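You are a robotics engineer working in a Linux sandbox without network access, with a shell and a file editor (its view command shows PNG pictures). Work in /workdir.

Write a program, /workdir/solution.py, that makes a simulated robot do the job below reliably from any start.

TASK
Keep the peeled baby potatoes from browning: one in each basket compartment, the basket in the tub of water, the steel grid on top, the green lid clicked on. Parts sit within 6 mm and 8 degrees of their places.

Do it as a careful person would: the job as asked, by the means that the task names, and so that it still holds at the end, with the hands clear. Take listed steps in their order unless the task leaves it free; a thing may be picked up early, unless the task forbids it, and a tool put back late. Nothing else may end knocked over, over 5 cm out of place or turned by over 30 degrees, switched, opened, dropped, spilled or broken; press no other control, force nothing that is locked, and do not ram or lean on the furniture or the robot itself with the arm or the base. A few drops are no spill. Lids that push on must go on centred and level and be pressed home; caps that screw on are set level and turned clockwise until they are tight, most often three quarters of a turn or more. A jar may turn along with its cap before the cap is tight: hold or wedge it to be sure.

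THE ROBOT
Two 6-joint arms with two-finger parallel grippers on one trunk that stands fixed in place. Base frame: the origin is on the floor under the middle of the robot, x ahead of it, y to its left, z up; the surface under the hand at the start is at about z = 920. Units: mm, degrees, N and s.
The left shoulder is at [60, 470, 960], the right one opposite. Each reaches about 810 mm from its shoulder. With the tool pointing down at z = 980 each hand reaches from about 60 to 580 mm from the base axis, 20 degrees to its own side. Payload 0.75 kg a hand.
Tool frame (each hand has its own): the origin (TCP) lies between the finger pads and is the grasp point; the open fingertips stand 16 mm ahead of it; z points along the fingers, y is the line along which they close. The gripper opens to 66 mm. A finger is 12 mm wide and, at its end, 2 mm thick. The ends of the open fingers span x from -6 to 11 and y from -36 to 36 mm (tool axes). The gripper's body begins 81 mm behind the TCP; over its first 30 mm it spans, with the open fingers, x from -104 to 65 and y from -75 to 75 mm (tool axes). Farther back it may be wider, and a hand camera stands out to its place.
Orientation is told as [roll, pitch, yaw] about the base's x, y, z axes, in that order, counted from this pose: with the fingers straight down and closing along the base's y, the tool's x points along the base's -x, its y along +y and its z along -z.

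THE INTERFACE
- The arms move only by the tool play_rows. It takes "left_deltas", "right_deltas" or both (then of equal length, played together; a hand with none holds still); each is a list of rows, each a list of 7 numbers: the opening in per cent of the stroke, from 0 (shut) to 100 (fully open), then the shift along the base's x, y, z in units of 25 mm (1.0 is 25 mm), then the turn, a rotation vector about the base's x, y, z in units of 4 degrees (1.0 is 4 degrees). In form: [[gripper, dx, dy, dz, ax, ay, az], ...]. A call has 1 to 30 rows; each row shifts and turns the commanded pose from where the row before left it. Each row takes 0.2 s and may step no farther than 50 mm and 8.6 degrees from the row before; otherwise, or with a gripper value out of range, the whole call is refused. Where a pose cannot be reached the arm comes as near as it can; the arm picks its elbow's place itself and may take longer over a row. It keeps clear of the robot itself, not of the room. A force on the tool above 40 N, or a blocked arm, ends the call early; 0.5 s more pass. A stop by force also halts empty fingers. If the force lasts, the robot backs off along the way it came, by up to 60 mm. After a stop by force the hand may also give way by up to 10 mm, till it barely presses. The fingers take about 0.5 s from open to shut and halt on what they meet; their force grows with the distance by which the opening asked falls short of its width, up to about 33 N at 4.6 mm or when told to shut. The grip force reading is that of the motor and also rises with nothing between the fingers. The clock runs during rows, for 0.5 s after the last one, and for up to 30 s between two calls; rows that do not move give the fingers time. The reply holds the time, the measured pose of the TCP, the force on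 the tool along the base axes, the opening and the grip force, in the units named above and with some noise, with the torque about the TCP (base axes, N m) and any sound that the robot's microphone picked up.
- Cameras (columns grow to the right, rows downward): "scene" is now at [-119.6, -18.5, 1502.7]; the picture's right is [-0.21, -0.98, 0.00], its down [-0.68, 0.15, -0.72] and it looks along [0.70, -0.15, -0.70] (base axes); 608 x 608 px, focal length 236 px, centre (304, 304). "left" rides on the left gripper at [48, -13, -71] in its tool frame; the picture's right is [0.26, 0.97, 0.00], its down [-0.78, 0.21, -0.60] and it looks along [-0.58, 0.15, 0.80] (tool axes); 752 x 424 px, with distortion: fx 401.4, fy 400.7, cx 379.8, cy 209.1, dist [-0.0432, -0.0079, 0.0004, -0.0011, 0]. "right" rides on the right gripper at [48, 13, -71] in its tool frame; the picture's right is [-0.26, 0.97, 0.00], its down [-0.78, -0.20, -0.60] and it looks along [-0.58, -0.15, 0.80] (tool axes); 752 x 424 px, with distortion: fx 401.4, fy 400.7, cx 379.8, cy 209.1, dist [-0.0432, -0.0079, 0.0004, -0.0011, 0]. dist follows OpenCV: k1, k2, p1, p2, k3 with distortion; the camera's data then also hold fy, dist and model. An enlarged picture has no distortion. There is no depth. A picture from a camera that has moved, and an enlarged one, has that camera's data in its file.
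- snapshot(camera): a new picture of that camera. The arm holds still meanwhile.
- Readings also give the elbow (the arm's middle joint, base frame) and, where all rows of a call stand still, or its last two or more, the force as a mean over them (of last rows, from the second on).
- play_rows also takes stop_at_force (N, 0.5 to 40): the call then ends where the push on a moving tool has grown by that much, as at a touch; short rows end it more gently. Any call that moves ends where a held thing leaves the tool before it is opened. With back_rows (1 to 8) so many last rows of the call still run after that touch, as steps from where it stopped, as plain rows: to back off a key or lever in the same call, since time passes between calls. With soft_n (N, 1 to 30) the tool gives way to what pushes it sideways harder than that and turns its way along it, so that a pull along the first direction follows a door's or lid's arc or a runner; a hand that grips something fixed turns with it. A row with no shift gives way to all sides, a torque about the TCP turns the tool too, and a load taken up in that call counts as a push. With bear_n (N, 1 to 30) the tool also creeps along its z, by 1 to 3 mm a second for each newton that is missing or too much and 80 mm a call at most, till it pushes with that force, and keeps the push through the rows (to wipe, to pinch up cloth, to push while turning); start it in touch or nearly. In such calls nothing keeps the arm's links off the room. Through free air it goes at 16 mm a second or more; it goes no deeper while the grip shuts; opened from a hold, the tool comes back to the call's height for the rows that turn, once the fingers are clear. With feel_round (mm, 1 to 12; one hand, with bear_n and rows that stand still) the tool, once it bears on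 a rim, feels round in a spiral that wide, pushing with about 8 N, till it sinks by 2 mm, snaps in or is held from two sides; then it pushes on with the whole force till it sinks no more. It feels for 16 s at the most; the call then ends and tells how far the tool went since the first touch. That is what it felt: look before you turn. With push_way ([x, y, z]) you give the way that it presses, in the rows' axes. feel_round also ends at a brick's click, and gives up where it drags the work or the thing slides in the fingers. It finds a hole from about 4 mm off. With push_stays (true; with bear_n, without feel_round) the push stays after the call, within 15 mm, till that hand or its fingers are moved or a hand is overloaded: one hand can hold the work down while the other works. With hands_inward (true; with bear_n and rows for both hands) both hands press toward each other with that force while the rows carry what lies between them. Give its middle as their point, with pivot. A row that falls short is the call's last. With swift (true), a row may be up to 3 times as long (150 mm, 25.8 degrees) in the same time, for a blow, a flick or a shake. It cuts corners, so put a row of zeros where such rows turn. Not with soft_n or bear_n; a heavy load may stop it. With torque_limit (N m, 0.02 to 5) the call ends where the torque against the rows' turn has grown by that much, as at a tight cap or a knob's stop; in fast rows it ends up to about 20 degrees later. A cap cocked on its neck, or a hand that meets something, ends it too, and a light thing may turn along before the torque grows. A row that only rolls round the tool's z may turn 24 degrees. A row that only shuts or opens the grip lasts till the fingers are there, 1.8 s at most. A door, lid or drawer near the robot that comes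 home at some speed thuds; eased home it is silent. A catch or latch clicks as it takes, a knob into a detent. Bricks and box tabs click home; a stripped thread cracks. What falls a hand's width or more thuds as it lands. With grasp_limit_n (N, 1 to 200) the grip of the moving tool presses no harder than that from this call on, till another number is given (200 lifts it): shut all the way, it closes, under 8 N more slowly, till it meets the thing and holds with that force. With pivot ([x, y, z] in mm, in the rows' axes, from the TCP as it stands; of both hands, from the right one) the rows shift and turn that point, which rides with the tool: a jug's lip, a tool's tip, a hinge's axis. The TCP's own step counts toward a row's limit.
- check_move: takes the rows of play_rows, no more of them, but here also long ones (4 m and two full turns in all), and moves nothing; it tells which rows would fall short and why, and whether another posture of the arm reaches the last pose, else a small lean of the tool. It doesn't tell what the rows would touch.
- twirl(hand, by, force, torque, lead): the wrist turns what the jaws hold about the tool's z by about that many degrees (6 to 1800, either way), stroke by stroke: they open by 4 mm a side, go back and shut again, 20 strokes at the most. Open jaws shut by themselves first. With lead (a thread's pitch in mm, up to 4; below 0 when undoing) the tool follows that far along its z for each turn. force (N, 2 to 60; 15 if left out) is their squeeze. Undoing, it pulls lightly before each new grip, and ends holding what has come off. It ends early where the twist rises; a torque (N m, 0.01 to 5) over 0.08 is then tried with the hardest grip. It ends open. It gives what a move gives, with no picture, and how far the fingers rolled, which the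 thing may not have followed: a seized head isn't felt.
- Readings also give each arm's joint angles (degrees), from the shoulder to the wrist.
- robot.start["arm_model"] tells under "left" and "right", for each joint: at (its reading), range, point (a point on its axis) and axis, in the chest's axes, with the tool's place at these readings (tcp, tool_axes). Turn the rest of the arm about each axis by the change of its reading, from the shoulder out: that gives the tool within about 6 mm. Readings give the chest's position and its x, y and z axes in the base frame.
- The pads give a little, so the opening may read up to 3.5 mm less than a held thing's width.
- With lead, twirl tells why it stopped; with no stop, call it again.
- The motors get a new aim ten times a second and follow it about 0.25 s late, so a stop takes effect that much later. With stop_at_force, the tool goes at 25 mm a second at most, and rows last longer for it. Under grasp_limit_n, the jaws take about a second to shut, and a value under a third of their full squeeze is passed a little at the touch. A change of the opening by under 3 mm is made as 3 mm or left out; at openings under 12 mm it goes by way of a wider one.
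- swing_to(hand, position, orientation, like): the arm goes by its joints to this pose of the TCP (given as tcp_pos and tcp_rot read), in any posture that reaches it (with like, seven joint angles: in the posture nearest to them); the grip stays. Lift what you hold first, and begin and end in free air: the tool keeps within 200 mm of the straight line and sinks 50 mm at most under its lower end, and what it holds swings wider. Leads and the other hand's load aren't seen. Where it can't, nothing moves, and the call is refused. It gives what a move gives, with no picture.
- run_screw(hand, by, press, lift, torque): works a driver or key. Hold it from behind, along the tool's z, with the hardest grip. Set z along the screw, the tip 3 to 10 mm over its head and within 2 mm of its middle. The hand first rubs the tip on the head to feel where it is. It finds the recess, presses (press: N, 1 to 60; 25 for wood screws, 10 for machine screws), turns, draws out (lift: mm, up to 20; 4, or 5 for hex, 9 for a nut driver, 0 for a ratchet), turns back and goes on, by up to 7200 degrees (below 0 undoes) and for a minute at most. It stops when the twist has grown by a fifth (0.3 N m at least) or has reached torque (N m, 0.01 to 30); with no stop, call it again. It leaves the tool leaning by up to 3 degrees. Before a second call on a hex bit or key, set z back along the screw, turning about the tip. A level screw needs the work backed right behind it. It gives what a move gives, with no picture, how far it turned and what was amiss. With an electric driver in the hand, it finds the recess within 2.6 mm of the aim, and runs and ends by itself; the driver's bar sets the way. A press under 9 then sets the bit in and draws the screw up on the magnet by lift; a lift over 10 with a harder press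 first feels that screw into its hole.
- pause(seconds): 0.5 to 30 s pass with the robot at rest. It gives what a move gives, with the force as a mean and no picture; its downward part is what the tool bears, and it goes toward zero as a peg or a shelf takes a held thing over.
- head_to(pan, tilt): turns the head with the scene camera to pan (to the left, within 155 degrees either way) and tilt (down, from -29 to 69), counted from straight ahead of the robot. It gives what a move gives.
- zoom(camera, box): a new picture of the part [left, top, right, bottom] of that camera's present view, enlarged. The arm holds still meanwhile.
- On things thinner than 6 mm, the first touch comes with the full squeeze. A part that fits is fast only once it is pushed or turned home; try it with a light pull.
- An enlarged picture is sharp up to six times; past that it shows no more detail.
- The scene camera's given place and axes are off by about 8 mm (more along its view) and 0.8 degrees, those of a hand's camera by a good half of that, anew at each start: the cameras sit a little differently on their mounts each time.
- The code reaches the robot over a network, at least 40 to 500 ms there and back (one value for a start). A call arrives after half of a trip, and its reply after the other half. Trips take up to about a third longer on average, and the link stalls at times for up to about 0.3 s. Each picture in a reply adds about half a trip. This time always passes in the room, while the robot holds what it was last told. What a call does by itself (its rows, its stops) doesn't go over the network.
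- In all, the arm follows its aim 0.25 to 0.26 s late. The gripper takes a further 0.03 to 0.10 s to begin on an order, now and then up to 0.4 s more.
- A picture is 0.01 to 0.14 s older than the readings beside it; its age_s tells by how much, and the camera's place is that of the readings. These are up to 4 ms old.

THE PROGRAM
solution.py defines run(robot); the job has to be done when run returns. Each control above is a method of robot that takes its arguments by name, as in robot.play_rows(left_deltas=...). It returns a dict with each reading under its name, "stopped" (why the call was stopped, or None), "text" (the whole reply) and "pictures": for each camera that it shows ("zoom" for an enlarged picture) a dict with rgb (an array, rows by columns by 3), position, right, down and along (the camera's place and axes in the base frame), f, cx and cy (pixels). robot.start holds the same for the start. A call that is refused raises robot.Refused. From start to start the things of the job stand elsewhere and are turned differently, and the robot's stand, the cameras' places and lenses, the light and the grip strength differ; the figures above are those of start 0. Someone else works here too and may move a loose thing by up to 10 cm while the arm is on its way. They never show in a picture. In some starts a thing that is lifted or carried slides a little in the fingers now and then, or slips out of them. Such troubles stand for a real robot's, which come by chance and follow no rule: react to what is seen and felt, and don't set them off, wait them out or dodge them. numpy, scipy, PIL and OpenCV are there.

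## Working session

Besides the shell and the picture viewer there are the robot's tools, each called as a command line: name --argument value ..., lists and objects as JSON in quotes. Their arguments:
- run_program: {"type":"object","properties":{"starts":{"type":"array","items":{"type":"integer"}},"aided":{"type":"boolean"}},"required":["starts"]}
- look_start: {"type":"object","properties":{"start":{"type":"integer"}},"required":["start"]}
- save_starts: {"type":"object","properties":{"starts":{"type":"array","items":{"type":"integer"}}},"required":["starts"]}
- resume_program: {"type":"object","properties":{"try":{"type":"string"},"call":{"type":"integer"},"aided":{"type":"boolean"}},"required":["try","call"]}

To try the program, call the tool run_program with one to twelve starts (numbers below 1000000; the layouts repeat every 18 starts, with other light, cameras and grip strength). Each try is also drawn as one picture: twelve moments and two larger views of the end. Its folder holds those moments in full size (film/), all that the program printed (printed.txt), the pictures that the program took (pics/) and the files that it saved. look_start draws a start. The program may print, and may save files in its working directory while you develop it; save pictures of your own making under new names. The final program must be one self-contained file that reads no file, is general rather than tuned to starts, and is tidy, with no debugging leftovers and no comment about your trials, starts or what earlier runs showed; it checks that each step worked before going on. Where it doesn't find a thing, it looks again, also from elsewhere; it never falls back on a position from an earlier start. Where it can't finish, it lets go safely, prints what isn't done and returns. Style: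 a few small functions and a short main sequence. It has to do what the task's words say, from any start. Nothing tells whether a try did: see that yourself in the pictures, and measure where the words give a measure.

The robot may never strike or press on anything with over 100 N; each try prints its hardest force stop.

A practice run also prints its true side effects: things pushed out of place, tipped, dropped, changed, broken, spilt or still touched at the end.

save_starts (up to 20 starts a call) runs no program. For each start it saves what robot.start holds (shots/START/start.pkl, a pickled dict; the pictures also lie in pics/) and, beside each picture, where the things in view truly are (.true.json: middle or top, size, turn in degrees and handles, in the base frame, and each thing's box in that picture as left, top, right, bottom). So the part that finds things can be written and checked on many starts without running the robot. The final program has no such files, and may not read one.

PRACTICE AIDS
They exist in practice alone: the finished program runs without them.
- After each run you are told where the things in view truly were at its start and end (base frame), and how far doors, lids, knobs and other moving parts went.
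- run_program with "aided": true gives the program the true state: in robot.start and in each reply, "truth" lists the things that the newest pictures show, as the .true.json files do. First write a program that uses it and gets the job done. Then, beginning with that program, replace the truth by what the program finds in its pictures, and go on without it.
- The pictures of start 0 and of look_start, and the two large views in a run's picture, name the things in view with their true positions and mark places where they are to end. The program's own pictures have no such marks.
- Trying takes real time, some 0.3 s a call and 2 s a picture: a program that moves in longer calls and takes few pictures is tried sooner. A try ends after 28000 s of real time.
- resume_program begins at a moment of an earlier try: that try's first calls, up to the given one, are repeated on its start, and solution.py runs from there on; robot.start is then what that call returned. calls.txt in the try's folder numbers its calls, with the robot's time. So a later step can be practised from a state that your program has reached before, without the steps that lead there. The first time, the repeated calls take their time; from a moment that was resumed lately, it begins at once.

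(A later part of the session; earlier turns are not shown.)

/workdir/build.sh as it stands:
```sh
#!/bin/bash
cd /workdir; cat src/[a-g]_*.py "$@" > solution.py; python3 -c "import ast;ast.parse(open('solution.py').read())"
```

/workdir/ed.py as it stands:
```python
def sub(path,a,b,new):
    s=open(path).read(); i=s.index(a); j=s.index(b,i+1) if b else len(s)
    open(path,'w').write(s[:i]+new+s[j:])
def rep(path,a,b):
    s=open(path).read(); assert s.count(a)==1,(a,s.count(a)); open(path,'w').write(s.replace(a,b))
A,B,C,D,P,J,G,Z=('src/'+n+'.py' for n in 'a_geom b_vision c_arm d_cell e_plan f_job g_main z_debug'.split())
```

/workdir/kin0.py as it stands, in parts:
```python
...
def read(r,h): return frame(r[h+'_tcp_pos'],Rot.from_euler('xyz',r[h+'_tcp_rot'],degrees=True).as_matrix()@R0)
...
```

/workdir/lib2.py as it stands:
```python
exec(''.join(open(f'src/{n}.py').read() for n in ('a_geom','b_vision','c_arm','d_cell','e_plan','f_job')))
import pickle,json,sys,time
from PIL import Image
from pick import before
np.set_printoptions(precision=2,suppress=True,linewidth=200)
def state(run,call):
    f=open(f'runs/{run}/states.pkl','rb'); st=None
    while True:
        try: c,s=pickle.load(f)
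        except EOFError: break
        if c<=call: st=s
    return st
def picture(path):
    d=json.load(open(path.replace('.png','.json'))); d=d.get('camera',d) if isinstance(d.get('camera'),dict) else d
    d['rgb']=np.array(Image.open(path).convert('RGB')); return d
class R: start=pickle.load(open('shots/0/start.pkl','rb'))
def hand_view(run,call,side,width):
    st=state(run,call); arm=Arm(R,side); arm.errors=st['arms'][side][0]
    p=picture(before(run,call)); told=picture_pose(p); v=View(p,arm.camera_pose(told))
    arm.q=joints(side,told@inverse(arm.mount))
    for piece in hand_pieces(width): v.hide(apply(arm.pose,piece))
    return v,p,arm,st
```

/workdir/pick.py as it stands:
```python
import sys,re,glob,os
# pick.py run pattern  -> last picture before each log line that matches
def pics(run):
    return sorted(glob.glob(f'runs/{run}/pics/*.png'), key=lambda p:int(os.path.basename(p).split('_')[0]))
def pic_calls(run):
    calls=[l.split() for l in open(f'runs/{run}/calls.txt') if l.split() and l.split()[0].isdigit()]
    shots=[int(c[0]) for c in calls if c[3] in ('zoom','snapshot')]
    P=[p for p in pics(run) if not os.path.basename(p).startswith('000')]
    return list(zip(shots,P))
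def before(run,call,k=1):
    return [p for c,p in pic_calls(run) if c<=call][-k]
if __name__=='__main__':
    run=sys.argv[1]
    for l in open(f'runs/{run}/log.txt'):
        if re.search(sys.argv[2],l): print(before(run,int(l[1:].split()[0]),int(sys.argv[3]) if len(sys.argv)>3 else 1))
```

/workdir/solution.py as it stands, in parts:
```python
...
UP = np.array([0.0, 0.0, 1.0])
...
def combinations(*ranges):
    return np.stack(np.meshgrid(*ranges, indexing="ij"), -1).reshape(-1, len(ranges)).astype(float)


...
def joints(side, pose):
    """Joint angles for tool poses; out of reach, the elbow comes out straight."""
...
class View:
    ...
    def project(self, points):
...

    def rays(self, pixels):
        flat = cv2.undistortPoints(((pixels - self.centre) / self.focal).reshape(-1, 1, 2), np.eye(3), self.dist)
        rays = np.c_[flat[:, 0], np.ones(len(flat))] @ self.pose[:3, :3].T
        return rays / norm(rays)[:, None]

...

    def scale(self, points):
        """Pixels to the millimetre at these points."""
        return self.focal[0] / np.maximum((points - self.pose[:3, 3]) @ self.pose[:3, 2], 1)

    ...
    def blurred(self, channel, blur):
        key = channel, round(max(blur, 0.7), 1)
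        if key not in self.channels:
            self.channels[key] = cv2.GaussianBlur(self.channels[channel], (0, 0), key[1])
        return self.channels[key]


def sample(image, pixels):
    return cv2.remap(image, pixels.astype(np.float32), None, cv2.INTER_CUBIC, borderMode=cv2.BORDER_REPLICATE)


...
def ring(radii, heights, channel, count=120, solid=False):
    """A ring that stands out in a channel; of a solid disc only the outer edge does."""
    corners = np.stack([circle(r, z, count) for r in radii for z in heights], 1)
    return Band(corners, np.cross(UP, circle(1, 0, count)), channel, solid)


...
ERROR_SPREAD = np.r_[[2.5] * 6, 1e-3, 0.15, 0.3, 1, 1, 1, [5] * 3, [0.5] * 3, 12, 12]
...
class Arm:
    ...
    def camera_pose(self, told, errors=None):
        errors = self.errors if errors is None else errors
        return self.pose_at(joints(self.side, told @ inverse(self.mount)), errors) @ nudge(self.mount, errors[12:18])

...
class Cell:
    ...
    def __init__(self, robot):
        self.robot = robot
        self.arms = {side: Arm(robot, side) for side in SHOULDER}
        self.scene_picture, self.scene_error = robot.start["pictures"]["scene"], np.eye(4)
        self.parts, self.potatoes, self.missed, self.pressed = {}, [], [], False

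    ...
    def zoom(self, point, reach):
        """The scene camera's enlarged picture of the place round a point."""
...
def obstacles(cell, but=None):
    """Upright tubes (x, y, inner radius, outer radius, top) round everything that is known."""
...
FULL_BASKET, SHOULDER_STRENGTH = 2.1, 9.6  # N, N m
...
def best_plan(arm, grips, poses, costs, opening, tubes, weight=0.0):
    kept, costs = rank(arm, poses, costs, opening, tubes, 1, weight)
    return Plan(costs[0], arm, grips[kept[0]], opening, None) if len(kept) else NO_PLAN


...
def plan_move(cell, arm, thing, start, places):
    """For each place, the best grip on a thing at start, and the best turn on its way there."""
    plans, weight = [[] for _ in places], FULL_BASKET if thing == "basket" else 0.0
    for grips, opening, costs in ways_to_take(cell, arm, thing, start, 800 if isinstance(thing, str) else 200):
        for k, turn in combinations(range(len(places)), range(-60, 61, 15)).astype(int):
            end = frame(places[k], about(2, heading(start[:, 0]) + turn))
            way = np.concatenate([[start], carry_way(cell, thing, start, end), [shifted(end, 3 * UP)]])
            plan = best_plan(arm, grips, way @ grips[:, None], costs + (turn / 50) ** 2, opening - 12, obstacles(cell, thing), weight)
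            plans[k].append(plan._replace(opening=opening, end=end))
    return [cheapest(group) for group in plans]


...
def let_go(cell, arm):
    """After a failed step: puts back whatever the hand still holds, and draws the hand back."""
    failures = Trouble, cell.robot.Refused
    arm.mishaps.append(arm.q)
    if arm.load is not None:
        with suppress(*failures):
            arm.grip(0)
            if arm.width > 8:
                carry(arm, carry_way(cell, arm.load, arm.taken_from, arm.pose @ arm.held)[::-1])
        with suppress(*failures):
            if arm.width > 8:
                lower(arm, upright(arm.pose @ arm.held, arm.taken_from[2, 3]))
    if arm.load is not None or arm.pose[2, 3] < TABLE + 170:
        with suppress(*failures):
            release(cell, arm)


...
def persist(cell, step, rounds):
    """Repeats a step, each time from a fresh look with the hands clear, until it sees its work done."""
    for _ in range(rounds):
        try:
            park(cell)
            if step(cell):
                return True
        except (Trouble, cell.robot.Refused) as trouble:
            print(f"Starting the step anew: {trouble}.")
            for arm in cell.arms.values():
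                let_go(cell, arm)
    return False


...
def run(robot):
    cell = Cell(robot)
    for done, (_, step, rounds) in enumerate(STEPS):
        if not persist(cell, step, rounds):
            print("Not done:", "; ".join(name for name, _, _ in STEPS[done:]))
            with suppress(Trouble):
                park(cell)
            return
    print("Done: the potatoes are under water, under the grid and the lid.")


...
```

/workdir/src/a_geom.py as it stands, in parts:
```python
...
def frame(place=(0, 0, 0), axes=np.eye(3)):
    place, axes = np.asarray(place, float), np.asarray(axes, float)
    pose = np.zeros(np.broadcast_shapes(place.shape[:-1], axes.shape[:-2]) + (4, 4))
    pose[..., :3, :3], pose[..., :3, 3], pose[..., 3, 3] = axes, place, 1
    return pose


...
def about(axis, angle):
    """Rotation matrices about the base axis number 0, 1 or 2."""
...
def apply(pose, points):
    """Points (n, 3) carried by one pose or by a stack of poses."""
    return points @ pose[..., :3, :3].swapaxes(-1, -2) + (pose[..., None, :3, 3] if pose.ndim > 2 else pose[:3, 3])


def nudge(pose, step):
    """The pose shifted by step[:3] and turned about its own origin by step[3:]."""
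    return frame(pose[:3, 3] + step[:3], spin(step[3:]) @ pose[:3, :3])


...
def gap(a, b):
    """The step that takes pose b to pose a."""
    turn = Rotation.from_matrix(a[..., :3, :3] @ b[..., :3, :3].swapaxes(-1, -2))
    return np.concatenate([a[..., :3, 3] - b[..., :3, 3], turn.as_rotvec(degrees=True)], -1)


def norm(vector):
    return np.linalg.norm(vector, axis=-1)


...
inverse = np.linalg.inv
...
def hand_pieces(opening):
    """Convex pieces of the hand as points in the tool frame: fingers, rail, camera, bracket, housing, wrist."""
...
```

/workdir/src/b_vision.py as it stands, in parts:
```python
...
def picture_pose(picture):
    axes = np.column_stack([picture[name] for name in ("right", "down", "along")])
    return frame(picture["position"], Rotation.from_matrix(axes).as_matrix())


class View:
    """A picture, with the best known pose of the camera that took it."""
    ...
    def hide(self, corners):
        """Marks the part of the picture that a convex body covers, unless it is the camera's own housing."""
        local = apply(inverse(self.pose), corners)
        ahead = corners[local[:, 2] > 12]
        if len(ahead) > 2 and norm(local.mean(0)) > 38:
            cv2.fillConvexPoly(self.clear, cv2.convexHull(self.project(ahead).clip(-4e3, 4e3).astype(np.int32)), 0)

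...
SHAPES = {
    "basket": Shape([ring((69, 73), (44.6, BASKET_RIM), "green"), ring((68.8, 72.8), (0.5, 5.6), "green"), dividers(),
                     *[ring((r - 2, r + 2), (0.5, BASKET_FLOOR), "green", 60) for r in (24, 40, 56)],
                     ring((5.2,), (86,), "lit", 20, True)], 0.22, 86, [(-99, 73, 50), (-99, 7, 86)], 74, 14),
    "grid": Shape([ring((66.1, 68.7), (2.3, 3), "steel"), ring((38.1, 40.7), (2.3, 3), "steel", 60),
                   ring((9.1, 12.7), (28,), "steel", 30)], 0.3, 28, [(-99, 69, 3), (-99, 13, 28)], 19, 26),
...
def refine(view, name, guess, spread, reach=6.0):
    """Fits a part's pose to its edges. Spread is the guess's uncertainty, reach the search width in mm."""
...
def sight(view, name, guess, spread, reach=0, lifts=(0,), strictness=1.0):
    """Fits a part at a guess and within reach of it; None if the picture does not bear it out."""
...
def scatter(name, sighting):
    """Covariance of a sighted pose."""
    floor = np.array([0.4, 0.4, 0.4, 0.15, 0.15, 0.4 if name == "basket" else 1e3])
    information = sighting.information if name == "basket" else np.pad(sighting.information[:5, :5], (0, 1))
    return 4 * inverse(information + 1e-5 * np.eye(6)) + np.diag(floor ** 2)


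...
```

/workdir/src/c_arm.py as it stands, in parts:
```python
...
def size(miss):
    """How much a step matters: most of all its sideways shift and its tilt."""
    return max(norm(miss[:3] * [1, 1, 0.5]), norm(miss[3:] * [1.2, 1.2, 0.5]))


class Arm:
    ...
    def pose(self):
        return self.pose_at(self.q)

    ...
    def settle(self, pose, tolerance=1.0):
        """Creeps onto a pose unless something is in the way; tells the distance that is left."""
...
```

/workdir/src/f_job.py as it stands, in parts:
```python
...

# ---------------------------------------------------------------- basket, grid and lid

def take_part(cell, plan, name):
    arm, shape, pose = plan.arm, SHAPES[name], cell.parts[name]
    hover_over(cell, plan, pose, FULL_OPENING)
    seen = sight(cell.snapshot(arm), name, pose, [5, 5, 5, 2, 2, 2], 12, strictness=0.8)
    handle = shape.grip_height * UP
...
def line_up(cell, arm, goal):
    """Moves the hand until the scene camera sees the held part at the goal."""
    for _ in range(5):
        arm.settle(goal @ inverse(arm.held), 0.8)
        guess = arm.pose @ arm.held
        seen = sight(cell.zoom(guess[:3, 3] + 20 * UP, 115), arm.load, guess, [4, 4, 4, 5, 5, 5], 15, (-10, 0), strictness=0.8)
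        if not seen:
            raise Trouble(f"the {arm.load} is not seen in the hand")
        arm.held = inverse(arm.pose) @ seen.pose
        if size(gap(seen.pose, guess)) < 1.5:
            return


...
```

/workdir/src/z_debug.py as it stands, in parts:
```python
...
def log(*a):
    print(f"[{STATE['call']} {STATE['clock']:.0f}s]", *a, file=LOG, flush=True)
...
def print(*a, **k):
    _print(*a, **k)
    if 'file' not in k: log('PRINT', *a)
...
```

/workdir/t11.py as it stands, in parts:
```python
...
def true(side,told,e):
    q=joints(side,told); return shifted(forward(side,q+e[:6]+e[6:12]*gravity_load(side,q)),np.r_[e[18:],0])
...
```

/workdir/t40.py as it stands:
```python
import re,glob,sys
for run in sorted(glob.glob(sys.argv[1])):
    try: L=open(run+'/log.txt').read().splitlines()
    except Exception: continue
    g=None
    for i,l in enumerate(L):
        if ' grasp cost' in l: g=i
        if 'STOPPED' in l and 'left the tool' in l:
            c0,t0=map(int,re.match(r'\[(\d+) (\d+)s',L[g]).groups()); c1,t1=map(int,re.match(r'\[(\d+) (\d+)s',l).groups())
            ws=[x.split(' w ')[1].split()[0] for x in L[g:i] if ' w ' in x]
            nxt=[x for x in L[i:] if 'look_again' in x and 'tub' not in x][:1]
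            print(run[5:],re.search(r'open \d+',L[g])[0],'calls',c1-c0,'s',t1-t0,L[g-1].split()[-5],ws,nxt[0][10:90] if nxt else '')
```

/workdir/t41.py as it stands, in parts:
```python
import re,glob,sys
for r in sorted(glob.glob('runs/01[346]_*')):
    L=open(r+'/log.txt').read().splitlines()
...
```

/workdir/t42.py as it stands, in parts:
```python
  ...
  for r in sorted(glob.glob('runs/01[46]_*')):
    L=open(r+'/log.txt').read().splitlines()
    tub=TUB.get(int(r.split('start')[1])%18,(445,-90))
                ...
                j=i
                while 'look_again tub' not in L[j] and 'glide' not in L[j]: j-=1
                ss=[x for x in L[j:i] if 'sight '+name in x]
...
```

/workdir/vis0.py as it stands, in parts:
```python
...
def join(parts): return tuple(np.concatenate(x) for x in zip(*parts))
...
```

```bash
cd /workdir && cat > t43.py <<'E'
from lib2 import *
import re,glob
TUB={0:(395,-190),1:(395,-240),6:(395,-240),11:(445,-240),15:(395,-140),12:(495,-90),4:(495,-40),14:(495,-40),8:(395,-40),17:(395,-40),5:(445,10)}
nums=lambda s:np.array([float(x) for x in s.replace(',',' ').split()])
cases=[]
for r in sorted(glob.glob('runs/01[346]_*')):
    run=r[5:]; L=open(r+'/log.txt').read().splitlines()
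    tub=np.array(TUB.get(int(r.split('start')[1])%18,(445,-90)))
    for i,l in enumerate(L):
        if 'look_again tub' in l and i+2<len(L) and 'settle' in L[i+1] and ' sight ' in L[i+2] and 'match' in L[i+2]:
            s=L[i+2]; name=s.split()[3]; call=int(s[1:].split()[0])
            m=re.search(r'match \S+ \[([^\]]*)\] tilt (\S+) yaw (\S+) off \[([^\]]*)\].*truth \[\(([^)]*)\)',s)
            if not m: continue
            off=nums(m[4]); guess=frame(nums(m[1])-off[:3],about(2,float(m[3])-off[5])); true=nums(m[5])
            g=[x for x in L[:i] if 'glide' in x][-1]
            m=re.search(r'glide (\S+) \[([^\]]*)\] lean (\S+) to (\S+) x (\S+) .* w (\S+)',g)
            lean,to,xh=map(float,m.group(3,4,5)); z=np.array([np.sin(np.radians(lean))*np.cos(np.radians(to)),np.sin(np.radians(lean))*np.sin(np.radians(to)),-np.cos(np.radians(lean))])
            x=np.array([np.cos(np.radians(xh)),np.sin(np.radians(xh)),0]); x[2]=-x@z/z[2]; x/=norm(x)
            tool=frame(nums(m[2]),np.c_[x,np.cross(z,x),z])
            st=state(run,call); tubs=[x for x in L[:i] if 'look_again tub' in x]
            ref=nums(re.search(r'moved \S+ \[([^\]]*)\]',tubs[0])[1])[:2]-tub
            cases.append((run,name,call,guess,tool,float(m[6]),st['scene'],true[:2]+ref,true[2]-SHAPES[name].height/2))
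pickle.dump(cases,open('tmp/lineups.pkl','wb'))
def view(c):
    p=picture(before(c[0],c[2])); v=View(p,c[6]@picture_pose(p))
    for piece in hand_pieces(c[5]): v.hide(apply(c[4],piece))
    return v
res={}
for c in cases:
    v=view(c); run,name,call,guess=c[:4]; row=[guess[:3,3]]
    s=sight(v,name,guess,[4,4,4,5,5,5],15,(-10,0),strictness=0.8)
    if not s: print(run,name,'none'); continue
    s2=sight(v,name,s.pose,[4,4,4,5,5,5],15,(-10,0),strictness=0.8)
    row+=[s.pose[:3,3],s2.pose[:3,3]]
    for sp in ([1,1,6,5,5,5],[0.5,0.5,6,5,5,5]):
        row.append(refine(v,name,guess,sp).pose[:3,3])
    C=np.diag(np.array([2,2,6,5,5,5.])**2); ray=np.r_[s.pose[:3,3]-v.pose[:3,3],0,0,0]; ray/=norm(ray)
    for b in (0,3):
        K=C@inverse(C+scatter(name,s)+b*b*np.outer(ray,ray)); row.append(nudge(guess,K@gap(s.pose,guess))[:3,3])
    e=np.array(row)-np.r_[c[7],c[8]]
    res.setdefault(name,[]).append(e)
    if name=='grid': print(run,name,' | '.join(' '.join(f'{x:4.1f}' for x in r) for r in e))
for n,e in res.items():
    e=np.array(e); ok=norm(e[:,2,:2])<6; e=e[ok]
    print(n,len(e),'mean',e.mean(0).round(1).tolist(),'\n rms xy',np.sqrt((e[...,:2]**2).sum(-1).mean(0)),'max',norm(e[...,:2]).max(0),'z rms',np.sqrt((e[...,2]**2).mean(0)))
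E
python3 t43.py
```

```text
013_start102 grid -0.1  1.9  0.5 | -0.4  1.0  1.0 | -0.5  1.0  1.1 | -0.2  1.0  0.9 | -0.2  1.0  0.8 | -0.2  1.0  0.9 | -0.2  1.0  0.9
013_start105 grid  0.6  1.2  0.6 | -0.1  0.5 -0.1 | -0.0  0.5 -0.2 |  0.5  0.4 -0.6 |  0.5  0.5 -0.7 |  0.4  0.5 -0.5 |  0.4  0.5 -0.5
013_start107 grid  4.7  0.9  0.0 |  3.1  0.4  1.3 |  2.9  0.5  1.6 |  4.2  0.2  0.3 |  4.5  0.2  0.0 |  3.9  0.3  0.7 |  4.2  0.3  0.4
013_start111 grid -0.9  1.3  1.1 | -1.8  0.2  1.6 | -1.9  0.2  1.7 | -1.4  0.1  1.2 | -1.3  0.1  1.1 | -1.5  0.2  1.3 | -1.3  0.2  1.2
013_start113 grid  0.5  0.6 -0.9 |  0.1  0.2  0.1 | -0.0  0.2  0.1 |  0.3  0.2 -0.2 |  0.4  0.2 -0.2 |  0.3  0.2 -0.2 |  0.4  0.2 -0.2
013_start118 grid  2.1  0.7  4.1 | -0.3  0.5  1.2 | -0.3  0.5  1.2 |  1.8 -0.0 -0.6 |  1.9 -0.0 -0.7 |  0.9  0.3  0.2 |  1.2  0.3 -0.0
013_start122 grid  0.4  1.8  0.5 | -1.2  0.4  0.9 | -1.3  0.4  1.0 | -0.3  0.3  0.3 |  0.1  0.3 -0.0 | -0.5  0.4  0.4 | -0.1  0.4  0.1
013_start76 grid  0.8 -0.5 -1.0 | -0.3 -0.4  0.4 | -0.5 -0.3  0.6 |  0.4 -0.4 -0.2 |  0.7 -0.5 -0.4 |  0.4 -0.4 -0.1 |  0.5 -0.4 -0.3
013_start91 grid  4.8 -4.1 -0.3 |  4.2 -3.2  0.4 |  4.1 -3.2  0.4 |  4.4 -3.3  0.1 |  4.8 -3.5 -0.2 |  4.4 -3.3  0.2 |  4.7 -3.5 -0.1
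013_start92 grid -1.8  0.9 -0.7 | -1.4  0.3  1.3 | -1.5  0.3  1.4 | -1.8  0.3  1.6 | -1.9  0.4  1.7 | -1.6  0.3  1.4 | -1.6  0.3  1.5
014_start107 grid  1.6  0.6 -0.3 |  0.6 -0.6  0.3 |  0.5 -0.5  0.4 |  1.1 -0.6 -0.2 |  1.3 -0.6 -0.3 |  1.0 -0.6 -0.1 |  1.2 -0.6 -0.2
014_start118 grid  1.7  1.1  0.8 | -0.2  0.3  0.1 | -0.3  0.4  0.2 |  1.2  0.0 -1.1 |  1.4  0.0 -1.2 |  0.8  0.2 -0.7 |  1.0  0.2 -0.9
014_start126 grid  0.4  1.3  0.7 | -1.0  1.0  1.3 | -1.4  1.1  1.6 |  0.2  0.8  0.1 |  0.3  0.8 -0.0 |  0.0  0.8  0.5 |  0.0  0.8  0.5
014_start127 grid -0.2 -0.1  0.0 | -0.4  0.3  0.6 | -0.5  0.3  0.6 | -0.3  0.2  0.5 | -0.2  0.2  0.4 | -0.3  0.2  0.5 | -0.2  0.2  0.4
014_start130 grid -0.1  0.1 -0.8 | -1.5 -0.4  0.7 | -1.7 -0.3  0.9 | -0.5 -0.5  0.0 | -0.3 -0.5 -0.2 | -0.8 -0.4  0.2 | -0.5 -0.4 -0.0
014_start132 grid  0.5  0.9  6.0 | -0.8  0.8  1.1 | -0.7  0.8  0.9 | -0.1  0.6  0.4 |  0.3  0.5 -0.1 | -0.5  0.7  0.9 | -0.4  0.7  0.7
014_start137 grid  0.3  0.0  0.8 | -0.6  0.4  1.2 | -0.9  0.5  1.4 |  0.1  0.2  0.5 |  0.3  0.1  0.4 |  0.1  0.2  0.6 |  0.1  0.1  0.5
014_start141 grid -0.4 -0.2  0.2 | -0.6  0.5  0.3 | -0.6  0.5  0.3 | -0.5  0.5  0.2 | -0.3  0.4  0.1 | -0.5  0.5  0.2 | -0.4  0.4  0.1
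014_start143 grid -1.0  0.3  0.4 | -1.5 -0.3  1.2 | -1.6 -0.3  1.3 | -1.3 -0.3  1.0 | -1.2 -0.3  0.9 | -1.3 -0.3  1.0 | -1.2 -0.3  0.9
014_start89 grid  0.7  1.0  4.2 | -0.8  0.0  1.4 | -0.7  0.0  1.4 | -0.0 -0.1  0.7 |  0.3 -0.1  0.4 | -0.3  0.0  1.1 | -0.1  0.0  0.8
014_start91 grid  0.5 -0.8 -1.4 | -0.0 -0.3  0.3 | -0.1 -0.2  0.4 |  0.2 -0.4  0.1 |  0.4 -0.5 -0.1 |  0.2 -0.4  0.1 |  0.4 -0.5 -0.1
014_start94 grid -1.7 -0.1 -1.6 | -1.4  0.1  0.5 | -1.5  0.1  0.6 | -1.6  0.1  0.7 | -1.7  0.1  0.7 | -1.5  0.1  0.5 | -1.5  0.1  0.6
016_start162 grid  0.4 -0.4  0.8 | -1.5  0.4  1.7 | -1.8  0.5  2.0 |  0.1  0.1  0.1 |  0.4  0.0 -0.2 | -0.5  0.2  0.8 | -0.1  0.0  0.5
016_start163 grid  0.8  0.7  0.1 | -0.7  0.3  0.4 | -0.7  0.3  0.3 | -0.3  0.1  0.0 |  0.1 -0.0 -0.3 | -0.4  0.2  0.1 | -0.0  0.0 -0.2
016_start166 grid  0.5 -2.1  2.8 | -1.1 -0.7  1.0 | -1.1 -0.7  1.0 | -0.3 -0.8  0.3 |  0.5 -0.9 -0.3 | -0.5 -0.8  0.6 | -0.1 -0.8  0.2
016_start168 grid  0.2 -0.4 -0.1 | -0.9  0.3  0.6 | -1.0  0.3  0.7 | -0.3  0.1  0.0 |  0.1 -0.1 -0.3 | -0.4  0.1  0.2 | -0.1 -0.1 -0.1
016_start173 grid -1.3  1.2  0.8 | -1.7  0.9  1.5 | -1.7  0.9  1.6 | -1.5  0.8  1.4 | -1.5  0.8  1.3 | -1.5  0.8  1.4 | -1.5  0.8  1.3
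016_start174 grid -0.3 -1.0 -1.5 |  1.1 -0.1 -1.0 |  0.8 -0.1 -0.7 |  0.1 -0.1 -0.1 | -0.2 -0.1  0.2 |  0.2 -0.1 -0.2 |  0.2 -0.1 -0.2
016_start177 grid  0.6 -0.1  0.4 | -1.3  0.5  1.7 | -1.5  0.5  1.9 | -0.5  0.3  1.0 |  0.3  0.1  0.4 | -0.7  0.3  1.2 | -0.0  0.2  0.7
016_start179 grid  0.5  1.1  0.2 | -1.0  0.3  1.3 | -1.2  0.3  1.4 | -0.3  0.2  0.7 |  0.2  0.1  0.3 | -0.4  0.3  0.8 | -0.0  0.2  0.5
016_start185 grid  0.1  1.4 -1.0 | -0.4 -0.0  1.3 | -0.6 -0.0  1.4 | -0.2 -0.0  1.2 | -0.1 -0.0  1.1 | -0.1  0.0  1.0 |  0.0  0.0  0.9
016_start188 grid -0.4  1.3 -0.9 | -1.7  0.6  0.4 | -2.8  0.8  1.4 | -0.7  0.5 -0.4 | -0.6  0.6 -0.3 | -0.8  0.5 -0.3 | -0.7  0.5 -0.4
016_start190 grid  1.2  0.1  1.7 | -2.7  0.5  1.4 | -3.2  0.6  1.8 |  1.0 -0.3 -1.7 |  1.1 -0.3 -1.7 |  0.6 -0.3 -1.3 |  0.6 -0.3 -1.3
016_start194 grid  0.0 -0.1  1.2 | -0.6  0.0  1.2 | -0.7  0.0  1.3 | -0.2 -0.0  0.9 | -0.1 -0.0  0.8 | -0.3 -0.0  1.0 | -0.2 -0.0  0.9
basket 33 mean [[-0.1, 0.4, 0.5], [0.9, -0.0, -0.3], [0.9, -0.1, -0.3], [0.3, 0.1, 0.1], [0.0, 0.2, 0.4], [0.5, 0.0, -0.1], [0.2, 0.1, 0.2]] 
 rms xy [1.58 1.24 1.27 1.07 1.25 1.07 1.09] max [4.23 3.35 3.29 3.7  3.97 3.55 3.81] z rms [1.96 0.6  0.63 0.44 0.67 0.46 0.54]
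grid 34 mean [[0.5, 0.3, 0.5], [-0.6, 0.1, 0.8], [-0.7, 0.2, 1.0], [0.1, 0.0, 0.3], [0.3, -0.0, 0.1], [-0.0, 0.0, 0.4], [0.1, 0.0, 0.3]] 
 rms xy [1.87 1.57 1.68 1.48 1.56 1.42 1.47] max [6.31 5.24 5.19 5.53 5.92 5.52 5.84] z rms [1.71 1.03 1.15 0.74 0.7  0.74 0.66]
lid 34 mean [[-0.4, -0.8, 0.6], [0.6, 0.0, -0.1], [0.6, 0.0, -0.2], [-0.1, -0.0, 0.4], [-0.3, -0.7, 0.9], [0.3, 0.0, 0.1], [-0.0, 0.0, 0.3]] 
 rms xy [2.82 1.43 1.44 2.02 2.65 1.47 1.67] max [7.   5.69 5.67 5.95 6.9  5.79 5.97] z rms [2.05 0.44 0.46 1.32 2.23 0.55 0.88]
```

```bash
cd /workdir && python3 - <<'E'
from ed import *
rep(J,'''    """Moves the hand until the scene camera sees the held part at the goal."""
    for _ in range(5):
        arm.settle(goal @ inverse(arm.held), 0.8)
        guess = arm.pose @ arm.held
''','''    """Moves the hand until the held part, judged by the grip and by the scene camera, is at the goal."""
    gripped, play = arm.held, np.diag(GRIP_PLAY) ** 2
    for _ in range(5):
        arm.settle(goal @ inverse(arm.held), 0.8)
        guess, expected = arm.pose @ arm.held, arm.pose @ gripped
''')
rep(J,'''        arm.held = inverse(arm.pose) @ seen.pose
        if size(gap(seen.pose, guess)) < 1.5:
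''','''        pose = nudge(expected, play @ inverse(play + scatter(arm.load, seen)) @ gap(seen.pose, expected))
        arm.held = inverse(arm.pose) @ pose
        if size(gap(pose, guess)) < 1.5:
''')
rep(J,'''# ---------------------------------------------------------------- basket, grid and lid

''','''# ---------------------------------------------------------------- basket, grid and lid

GRIP_PLAY = [2.3, 2.3, 6, 5, 5, 5]  # how far a held part may lie from where the grip puts it


''')
E
python3 t40.py 'runs/016*' | cut -c1-250; for s in 163 177 185; do echo == $s; grep -B3 -A14 "STOPPED" runs/016_start$s/log.txt | cut -c1-200; done
```

```text
016_start163 open 44 calls 5 s 6 width ['13.0', '13.0', '13.0', '0.6']  look_again basket moved 26.5 [377.5  74.6 924.5] tilt 3.8 yaw -0 (1 calls 2.1s)
016_start177 open 56 calls 4 s 6 width ['24.3', '24.3']  look_again grid moved 70.9 [315.6  20.8 928.7] tilt 0.1 yaw -0 (1 calls 1.9s)
016_start185 open 56 calls 4 s 6 width ['24.9']  look_again grid moved 98.6 [497.9 171.6 920.1] tilt 0.0 yaw -0 (1 calls 2.0s)
== 163
[261 432s] glide left [ 417.   105.1 1024.4] lean 10 to -39 x 141 miss [-0.1  1.6  4.1 -0.2 -0.6  0.1] w 13.0 (1 calls 3.7s)
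[262 434s] glide left [ 399.2   90.6 1024.4] lean 10 to -39 x 141 miss [-0.8 -0.   0.7 -0.3 -0.1 -0. ] w 13.0 (1 calls 3.5s)
[263 435s] glide left [ 381.4   76.1 1024.4] lean 10 to -39 x 141 miss [ 1.  -0.5 -5.7  0.3  0.5 -0.2] w 0.6 (1 calls 3.7s)
[264 436s] STOPPED stopped in row 1 (left hand): the held thing left the tool; the commanded pose is now the measured one
[264 436s] glide TROUBLE the left arm stopped: stopped in row 1 (left hand): the held thing left the tool; the commanded pose is now the measured one
[264 436s] PRINT Starting the step anew: the left arm stopped: stopped in row 1 (left hand): the held thing left the tool; the commanded pose is now the measured one.
[265 438s] grip left width 0.0 (1 calls 1.5s)
[267 440s] grip left width 14.1 (1 calls 1.4s)
[268 441s] glide left [ 381.2   74.8 1046. ] lean 12 to -39 x 141 miss [-0.4  0.2 -1.2  0.3  0.4 -0.1] w 14.1 (1 calls 1.2s)
[273 447s] glide left [ 370.8   83.3 1112.2] lean 12 to -39 x 141 miss [0.2 0.8 0.7 0.  0.  0.2] w 14.1 (5 calls 8.0s)
[273 447s] let_go left (9 calls 13.4s)
[273 447s] let_go right (0 calls 0.0s)
[274 453s] swing left [ 300.  517. 1160.] lean 0 to 0 x 180 q [  9. -13.  83.  -0. 112.  12.] miss [-1.7  0.1 -9.2  0.   1.6  0. ] (1 calls 7.9s)
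[275 454s] reset_aim left lead [ 0.3 -1.   0.1 -0.1 -0.3 -0.1] (1 calls 1.2s)
[276 454s] sight rim match 0.69 [ 378.5 -237.3  919.9] tilt 0.2 yaw 0 off [ 0.2 -0.1 -0.1 -0.  -0.   0. ] sd [2.  0.9 1.6 0.3 0.3] truth [] (0 calls 0.1s)
[276 454s] look_again tub moved 0.1 [ 378.3 -237.2  920. ] tilt 0.2 yaw 0 (1 calls 1.5s)
[277 454s] find_post None [381.6  74.9 950.7] tilt 0.6 yaw 1 tub [ 378.3 -237.2  920. ] truth [(399, 72, 968, 4)] [(395, -240, 970, 0)] (2 calls 3.1s)
[278 454s] sight basket match 0.40 [377.5  74.6 924.5] tilt 3.8 yaw -0 off [ -4.1  -0.3 -26.1  -0.1   4.3  -1.4] sd [1.  0.5 1.  0.2 0.2] truth [(399, 72, 968, 4)] (0 calls 0.2s)
== 177
[363 572s] grasp cost 0.4 right [-0.8 -1.3 24.8] lean 15 to 60 x -120 open 56 end [ 399.9 -139.5  975.6] tilt 0.0 yaw -0 held [ 4.9 -0.3 25.6] (11 calls 24.9s)
[364 573s] glide right [312.8  38.1 979.7] lean 15 to 59 x -120 miss [-0.3 -0.7  3.2  0.2  0.   0.2] w 24.3 (1 calls 5.0s)
[365 574s] glide right [323.6  15.7 979.7] lean 15 to 59 x -120 miss [ 2.8  0.1  4.1  0.7 -0.3 -0.3] w 24.3 (1 calls 4.0s)
[367 578s] STOPPED stopped in row 4 (right hand): the held thing left the tool; the commanded pose is now the measured one
[367 578s] glide TROUBLE the right arm stopped: stopped in row 4 (right hand): the held thing left the tool; the commanded pose is now the measured one
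[367 578s] PRINT Starting the step anew: the right arm stopped: stopped in row 4 (right hand): the held thing left the tool; the commanded pose is now the measured one.
[367 578s] let_go left (0 calls 0.0s)
[368 579s] grip right width 0.0 (1 calls 2.1s)
[370 581s] grip right width 14.1 (1 calls 2.1s)
[371 582s] glide right [ 323.3   19.3 1043. ] lean 17 to 59 x -120 miss [-0.6 -0.2 -8.6 -0.9  0.4  0.1] w 14.1 (1 calls 2.1s)
[376 589s] glide right [ 314.     2.7 1116.5] lean 18 to 60 x -121 miss [-0.5 -2.2  2.2  0.1 -0.2 -0.1] w 14.1 (5 calls 10.6s)
[376 589s] let_go right (9 calls 18.9s)
[378 596s] swing right [ 300. -517. 1160.] lean 0 to 0 x 180 q [-11. -20.  88.  -2. 109. -13.] miss [ -2.3   1.  -12.2   0.1   1.5   0. ] (2 calls 9.5s)
[379 597s] reset_aim right lead [ 0.  -0.  -0.   0.1 -0.2  0.5] (1 calls 1.1s)
[380 597s] sight rim match 0.58 [ 400.1 -140.5  919.8] tilt 0.3 yaw 0 off [ 0.3  0.  -0.1 -0.1 -0.   0. ] sd [2.6 0.9 1.9 0.3 0.3] truth [] (0 calls 0.1s)
[380 597s] look_again tub moved 0.1 [ 399.8 -140.4  920. ] tilt 0.2 yaw 0 (1 calls 1.9s)
[381 597s] find_post 0.4506612024187251 [ 400.1 -139.4  926. ] tilt 0.0 yaw -14 tub [ 399.8 -140.4  920. ] truth [(395, -139, 969, 0)] [(395, -140, 970, 0)] (2 calls 4.0s)
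[381 597s] hub_is_on False (0 calls 0.0s)
== 185
[278 443s] grip left width 24.9 (1 calls 3.6s)
[278 443s] grasp cost 2.6 left [-1.5  2.6 24.2] lean 30 to -60 x 120 open 56 end [435.4   4.5 975.6] tilt 0.0 yaw 0 held [10.5 -1.1 21.3] (7 calls 15.4s)
[279 444s] glide left [507.1 177.7 968.3] lean 30 to -60 x 120 miss [-0.7 -0.5  4.7 -0.3 -0.1  0.2] w 24.9 (1 calls 3.8s)
[282 449s] STOPPED stopped in row 4 (left hand): the held thing left the tool; the commanded pose is now the measured one
[282 449s] glide TROUBLE the left arm stopped: stopped in row 4 (left hand): the held thing left the tool; the commanded pose is now the measured one
[282 449s] PRINT Starting the step anew: the left arm stopped: stopped in row 4 (left hand): the held thing left the tool; the commanded pose is now the measured one.
[283 450s] grip left width 0.0 (1 calls 2.1s)
[285 453s] grip left width 14.1 (1 calls 2.5s)
[286 454s] glide left [ 508.1  175.3 1056.6] lean 31 to -60 x 119 miss [-1.4  0.7 -3.7  0.2  0.6  0.1] w 14.1 (1 calls 2.0s)
[291 460s] glide left [ 492.1  203.5 1125.3] lean 31 to -59 x 119 miss [ 0.2 -0.4  1.3 -0.2 -0.1 -0.1] w 14.1 (5 calls 9.5s)
[291 460s] let_go left (9 calls 18.0s)
[291 460s] let_go right (0 calls 0.0s)
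[292 465s] swing left [ 300.  517. 1160.] lean 0 to 0 x 180 q [ 10. -17.  87.   2. 110.  12.] miss [ -2.8  -0.6 -10.8  -0.7   1.2   0.5] (1 calls 7.4s)
[293 466s] reset_aim left lead [ 0.1 -1.   0.1 -0.1 -0.3  0. ] (1 calls 1.2s)
[294 466s] sight rim match 0.52 [439.    5.1 920. ] tilt 0.2 yaw -0 off [ 0.1  0.1 -0.1  0.  -0.  -0. ] sd [3.1 0.6 2.2 0.3 0.4] truth [] (0 calls 0.2s)
[294 466s] look_again tub moved 0.1 [438.9   5.1 920. ] tilt 0.1 yaw -0 (1 calls 3.0s)
[295 466s] find_post 0.60310994182396 [435.6   4.5 926. ] tilt 0.0 yaw -0 tub [438.9   5.1 920. ] truth [(441, 9, 969, 0)] [] (2 calls 5.3s)
[295 466s] hub_is_on False (0 calls 0.0s)
```

```bash
cd /workdir && python3 - <<'E'
from ed import *
rep(D,'''        self.robot = robot
        self.arms = {side''','''        self.robot, self.failures = robot, (Trouble, robot.Refused, np.linalg.LinAlgError)
        self.arms = {side''')
s=open(J).read()
s=s.replace("    failures = Trouble, cell.robot.Refused\n","").replace("suppress(*failures)","suppress(*cell.failures)")
open(J,'w').write(s)
rep(G,"except (Trouble, cell.robot.Refused) as trouble","except cell.failures as trouble")
rep(G,"suppress(Trouble)","suppress(*cell.failures)")
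E
./build.sh && cat > lint.py <<'E'
import ast,re,collections
src=open('solution.py').read(); tree=ast.parse(src)
uses=collections.Counter()
for n in ast.walk(tree):
    if isinstance(n,ast.Name) and isinstance(n.ctx,ast.Load): uses[n.id]+=1
    if isinstance(n,ast.Attribute) and isinstance(n.ctx,ast.Load): uses[n.attr]+=1
for n in ast.walk(tree):
    if isinstance(n,(ast.FunctionDef,ast.ClassDef)) and not uses[n.name] and not n.name.startswith('__'): print('unused def',n.name)
    if isinstance(n,ast.Name) and isinstance(n.ctx,ast.Store) and not uses[n.id] and n.id!='_': print('unused name',n.id,n.lineno)
    if isinstance(n,ast.Attribute) and isinstance(n.ctx,ast.Store) and not uses[n.attr]: print('unused attr',n.attr,n.lineno)
    if isinstance(n,ast.alias) and not uses[(n.asname or n.name)]: print('unused import',n.name)
    if isinstance(n,ast.FunctionDef):
        loads={x.id for x in ast.walk(n) if isinstance(x,ast.Name) and isinstance(x.ctx,ast.Load)}
        stores={x.id for x in ast.walk(n) if isinstance(x,ast.Name) and isinstance(x.ctx,ast.Store)}|{a.arg for a in n.args.args}
        for v in stores-loads-{'_','self'}: print('unused local',n.name,v)
        if n.end_lineno-n.lineno>22: print('long',n.name,n.end_lineno-n.lineno)
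for i,l in enumerate(src.splitlines(),1):
    if len(l)>130: print('wide',i,len(l))
print(len(src.splitlines()),'lines')
E
python3 lint.py; head -14 solution.py
```

```text
long band_offsets 23
unused def run
unused def on_level
wide 258 147
wide 322 133
wide 459 131
wide 898 134
1301 lines
from collections import namedtuple
from contextlib import suppress
from itertools import chain

import cv2
import numpy as np
from scipy.optimize import least_squares
from scipy.spatial.transform import Rotation

UP = np.array([0.0, 0.0, 1.0])
TABLE = 920.0


class Trouble(Exception):
```

```bash
cd /workdir && grep -n "rays\b" solution.py; python3 - <<'E'
from ed import *
s=open(A).read()+open(B).read()
for P_ in (A,B):
    t=open(P_).read()
    if 'def rays' in t:
        i=t.index('    def rays('); j=t.index('    def scale(')
        open(P_,'w').write(t[:i]+t[j:])
t=open(A).read()
open(A,'w').write('''"""Puts a potato in each compartment of the basket, the basket in the tub, the grid on it and the lid on top.

The parts are found by fitting their shapes to the pictures, and the arms are calibrated against them.
Every step is repeated from a fresh look until it sees its work done. Units: mm, degrees, N.
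"""
'''+t)
E
./build.sh; python3 lint.py; awk 'length>125{print FILENAME":"FNR": "$0}' src/[a-g]_*.py
```

```text
184:    def rays(self, pixels):
186:        rays = np.c_[flat[:, 0], np.ones(len(flat))] @ self.pose[:3, :3].T
187:        return rays / norm(rays)[:, None]
190:        rays = self.rays(pixels)
191:        return self.pose[:3, 3] + rays * (height - self.pose[2, 3]) / np.minimum(rays[:, 2:], -1e-3)
long band_offsets 23
unused def run
wide 254 147
wide 318 133
wide 455 131
wide 894 134
1297 lines
src/b_vision.py:97:     "lid": Shape([ring((85,), (8, 10), "green", 120, True), ring((14,), (36,), "lit", 30, True)], 0.4, 36, [(-99, 85, 11), (-99, 16, 36)], 25, 32),
src/b_vision.py:140:         return sample(view.blurred(band.channel, step), middle[:, None] + normal[:, None] * (offset[:, None] + shifts)[..., None])
src/b_vision.py:161:         slope = np.stack([((view.project(apply(nudge(pose, e / 100), local)) - pixels) * normal).sum(1) * 100 for e in np.eye(6)], 1)
src/c_arm.py:35:         self.q, self.width, self.posture = joints(self.side, told), reply[self.side + "_width"], reply[self.side + "_joint angles"]
src/d_cell.py:213:         return np.concatenate([weight @ gap(seen.view.pose @ inverse(arm.camera_pose(seen.view.told, errors)) @ pose, seen.pose)
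src/e_plan.py:74:     """Tool poses, in the potato's frame, that take it across its waist: deep and wide open, or less so where room is short."""
src/e_plan.py:96:             plan = best_plan(arm, grips, way @ grips[:, None], costs + (turn / 50) ** 2, opening - 12, obstacles(cell, thing), weight)
src/e_plan.py:104:     k, radius, bearing, lean, sideways = combinations(free, (38, 41, 44), range(0, 360, 15), range(-40, 41, 8), (-10, 0, 10)).T
src/f_job.py:184:         seen = sight(cell.zoom(guess[:3, 3] + 20 * UP, 115), arm.load, guess, [4, 4, 4, 5, 5, 5], 15, (-10, 0), strictness=0.8)
```

```bash
cd /workdir && python3 - <<'E'
from ed import *
rep(B,'''ring((14,), (36,), "lit", 30, True)], 0.4, 36, [(-99, 85''','''ring((14,), (36,), "lit", 30, True)],
                 0.4, 36, [(-99, 85''')
rep(B,'''        return sample(view.blurred(band.channel, step), middle[:, None] + normal[:, None] * (offset[:, None] + shifts)[..., None])
''','''        across = normal[:, None] * (offset[:, None] + shifts)[..., None]
        return sample(view.blurred(band.channel, step), middle[:, None] + across)
''')
rep(B,'''        slope = np.stack([((view.project(apply(nudge(pose, e / 100), local)) - pixels) * normal).sum(1) * 100 for e in np.eye(6)], 1)
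''','''        moved = np.stack([view.project(apply(nudge(pose, small), local)) for small in np.eye(6) / 100])
        slope = 100 * ((moved - pixels) * normal).sum(2).T
''')
rep(C,'''        self.q, self.width, self.posture = joints(self.side, told), reply[self.side + "_width"], reply[self.side + "_joint angles"]
''','''        self.q = joints(self.side, told)
        self.width, self.posture = reply[self.side + "_width"], reply[self.side + "_joint angles"]
''')
rep(D,'''        return np.concatenate([weight @ gap(seen.view.pose @ inverse(arm.camera_pose(seen.view.told, errors)) @ pose, seen.pose)
                               for pose, seen, weight in weighted] + [errors / ERROR_SPREAD])
''','''        misses = [weight @ gap(seen.view.pose @ inverse(arm.camera_pose(seen.view.told, errors)) @ pose, seen.pose)
                  for pose, seen, weight in weighted]
        return np.concatenate(misses + [errors / ERROR_SPREAD])
''')
rep(P,'''that take it across its waist: deep and wide open, or less so where room is short."""''','''that take it across its waist, the deeper and wider open the better."""''')
rep(P,'''            plan = best_plan(arm, grips, way @ grips[:, None], costs + (turn / 50) ** 2, opening - 12, obstacles(cell, thing), weight)
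''','''            plan = best_plan(arm, grips, way @ grips[:, None], costs + (turn / 50) ** 2, opening - 12, tubes, weight)
''')
rep(P,'''    plans, weight = [[] for _ in places], FULL_BASKET if thing == "basket" else 0.0
''','''    plans, tubes, weight = [[] for _ in places], obstacles(cell, thing), FULL_BASKET if thing == "basket" else 0.0
''')
rep(P,'''    k, radius, bearing, lean, sideways = combinations(free, (38, 41, 44), range(0, 360, 15), range(-40, 41, 8), (-10, 0, 10)).T
''','''    choices = combinations(free, (38, 41, 44), range(0, 360, 15), range(-40, 41, 8), (-10, 0, 10))
    k, radius, bearing, lean, sideways = choices.T
''')
rep(J,'''        seen = sight(cell.zoom(guess[:3, 3] + 20 * UP, 115), arm.load, guess, [4, 4, 4, 5, 5, 5], 15, (-10, 0), strictness=0.8)
''','''        view = cell.zoom(guess[:3, 3] + 20 * UP, 115)
        seen = sight(view, arm.load, guess, [4, 4, 4, 5, 5, 5], 15, (-10, 0), strictness=0.8)
''')
E
./build.sh; python3 lint.py; python3 t43.py | tail -6; timeout 500 python3 t22.py 'range(3)' | cut -c1-200 | tail -12; cp solution.py tmp/solution_clean1.py
```

```text
long band_offsets 24
long plan_drop 23
unused def run
1304 lines
basket 33 mean [[-0.1, 0.4, 0.5], [0.9, -0.0, -0.3], [0.9, -0.1, -0.3], [0.3, 0.1, 0.1], [0.0, 0.2, 0.4], [0.5, 0.0, -0.1], [0.2, 0.1, 0.2]] 
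 rms xy [1.58 1.24 1.27 1.07 1.25 1.07 1.09] max [4.23 3.35 3.29 3.7  3.97 3.55 3.81] z rms [1.96 0.6  0.63 0.44 0.67 0.46 0.54]
grid 34 mean [[0.5, 0.3, 0.5], [-0.6, 0.1, 0.8], [-0.7, 0.2, 1.0], [0.1, 0.0, 0.3], [0.3, -0.0, 0.1], [-0.0, 0.0, 0.4], [0.1, 0.0, 0.3]] 
 rms xy [1.87 1.57 1.68 1.48 1.56 1.42 1.47] max [6.31 5.24 5.19 5.53 5.92 5.52 5.84] z rms [1.71 1.03 1.15 0.74 0.7  0.74 0.66]
lid 34 mean [[-0.4, -0.8, 0.6], [0.6, 0.0, -0.1], [0.6, 0.0, -0.2], [-0.1, -0.0, 0.4], [-0.3, -0.7, 0.9], [0.3, 0.0, 0.1], [-0.0, 0.0, 0.3]] 
 rms xy [2.82 1.43 1.44 2.02 2.65 1.47 1.67] max [7.   5.69 5.67 5.95 6.9  5.79 5.97] z rms [2.05 0.44 0.46 1.32 2.23 0.55 0.88]Traceback (most recent call last):
  File "/workdir/t22.py", line 55, in <module>
    t=time.time(); print(k,*sim(layout(k)),f'{time.time()-t:.0f}s',flush=True)
                            ~~~^^^^^^^^^^^
  File "/workdir/t22.py", line 26, in sim
    cell=make(T); free=[0,1,2,3]; out=[]
  File "/workdir/t22.py", line 15, in make
    cell=Cell(R)
  File "<string>", line 575, in __init__
AttributeError: type object 'R' has no attribute 'Refused'
```

```bash
cd /workdir && grep -n "class R" t22.py lib2.py; sed -i 's/^class R: *start/class R: Refused=KeyError; start/' t22.py lib2.py; grep -n -A2 "class R" t22.py; timeout 500 python3 t22.py 'range(3)' | cut -c1-200 | tail -12
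```

```text
t22.py:5:class R: start=pickle.load(open('shots/0/start.pkl','rb'))
lib2.py:16:class R: start=pickle.load(open('shots/0/start.pkl','rb'))
5:class R: Refused=KeyError; start=pickle.load(open('shots/0/start.pkl','rb'))
6-def layout(k):
7-    T={}
0 l1 l2 l1 l3 | l4/L15u>[315. -30. 928.] r0/L15u | r4/L45t | r0/L0t | press r L5 6s
1 l1 l2 r3 r14>[315. -30. 945.] l2 | l4/L10u>[315.   0. 928.] r0/L10u | r3/L20u | r0/L0t | press r L0 10s
2 l1 l1 l1 l2 | l5/L55t | l5/L45t | r0/L15u | press r L20 3s
```

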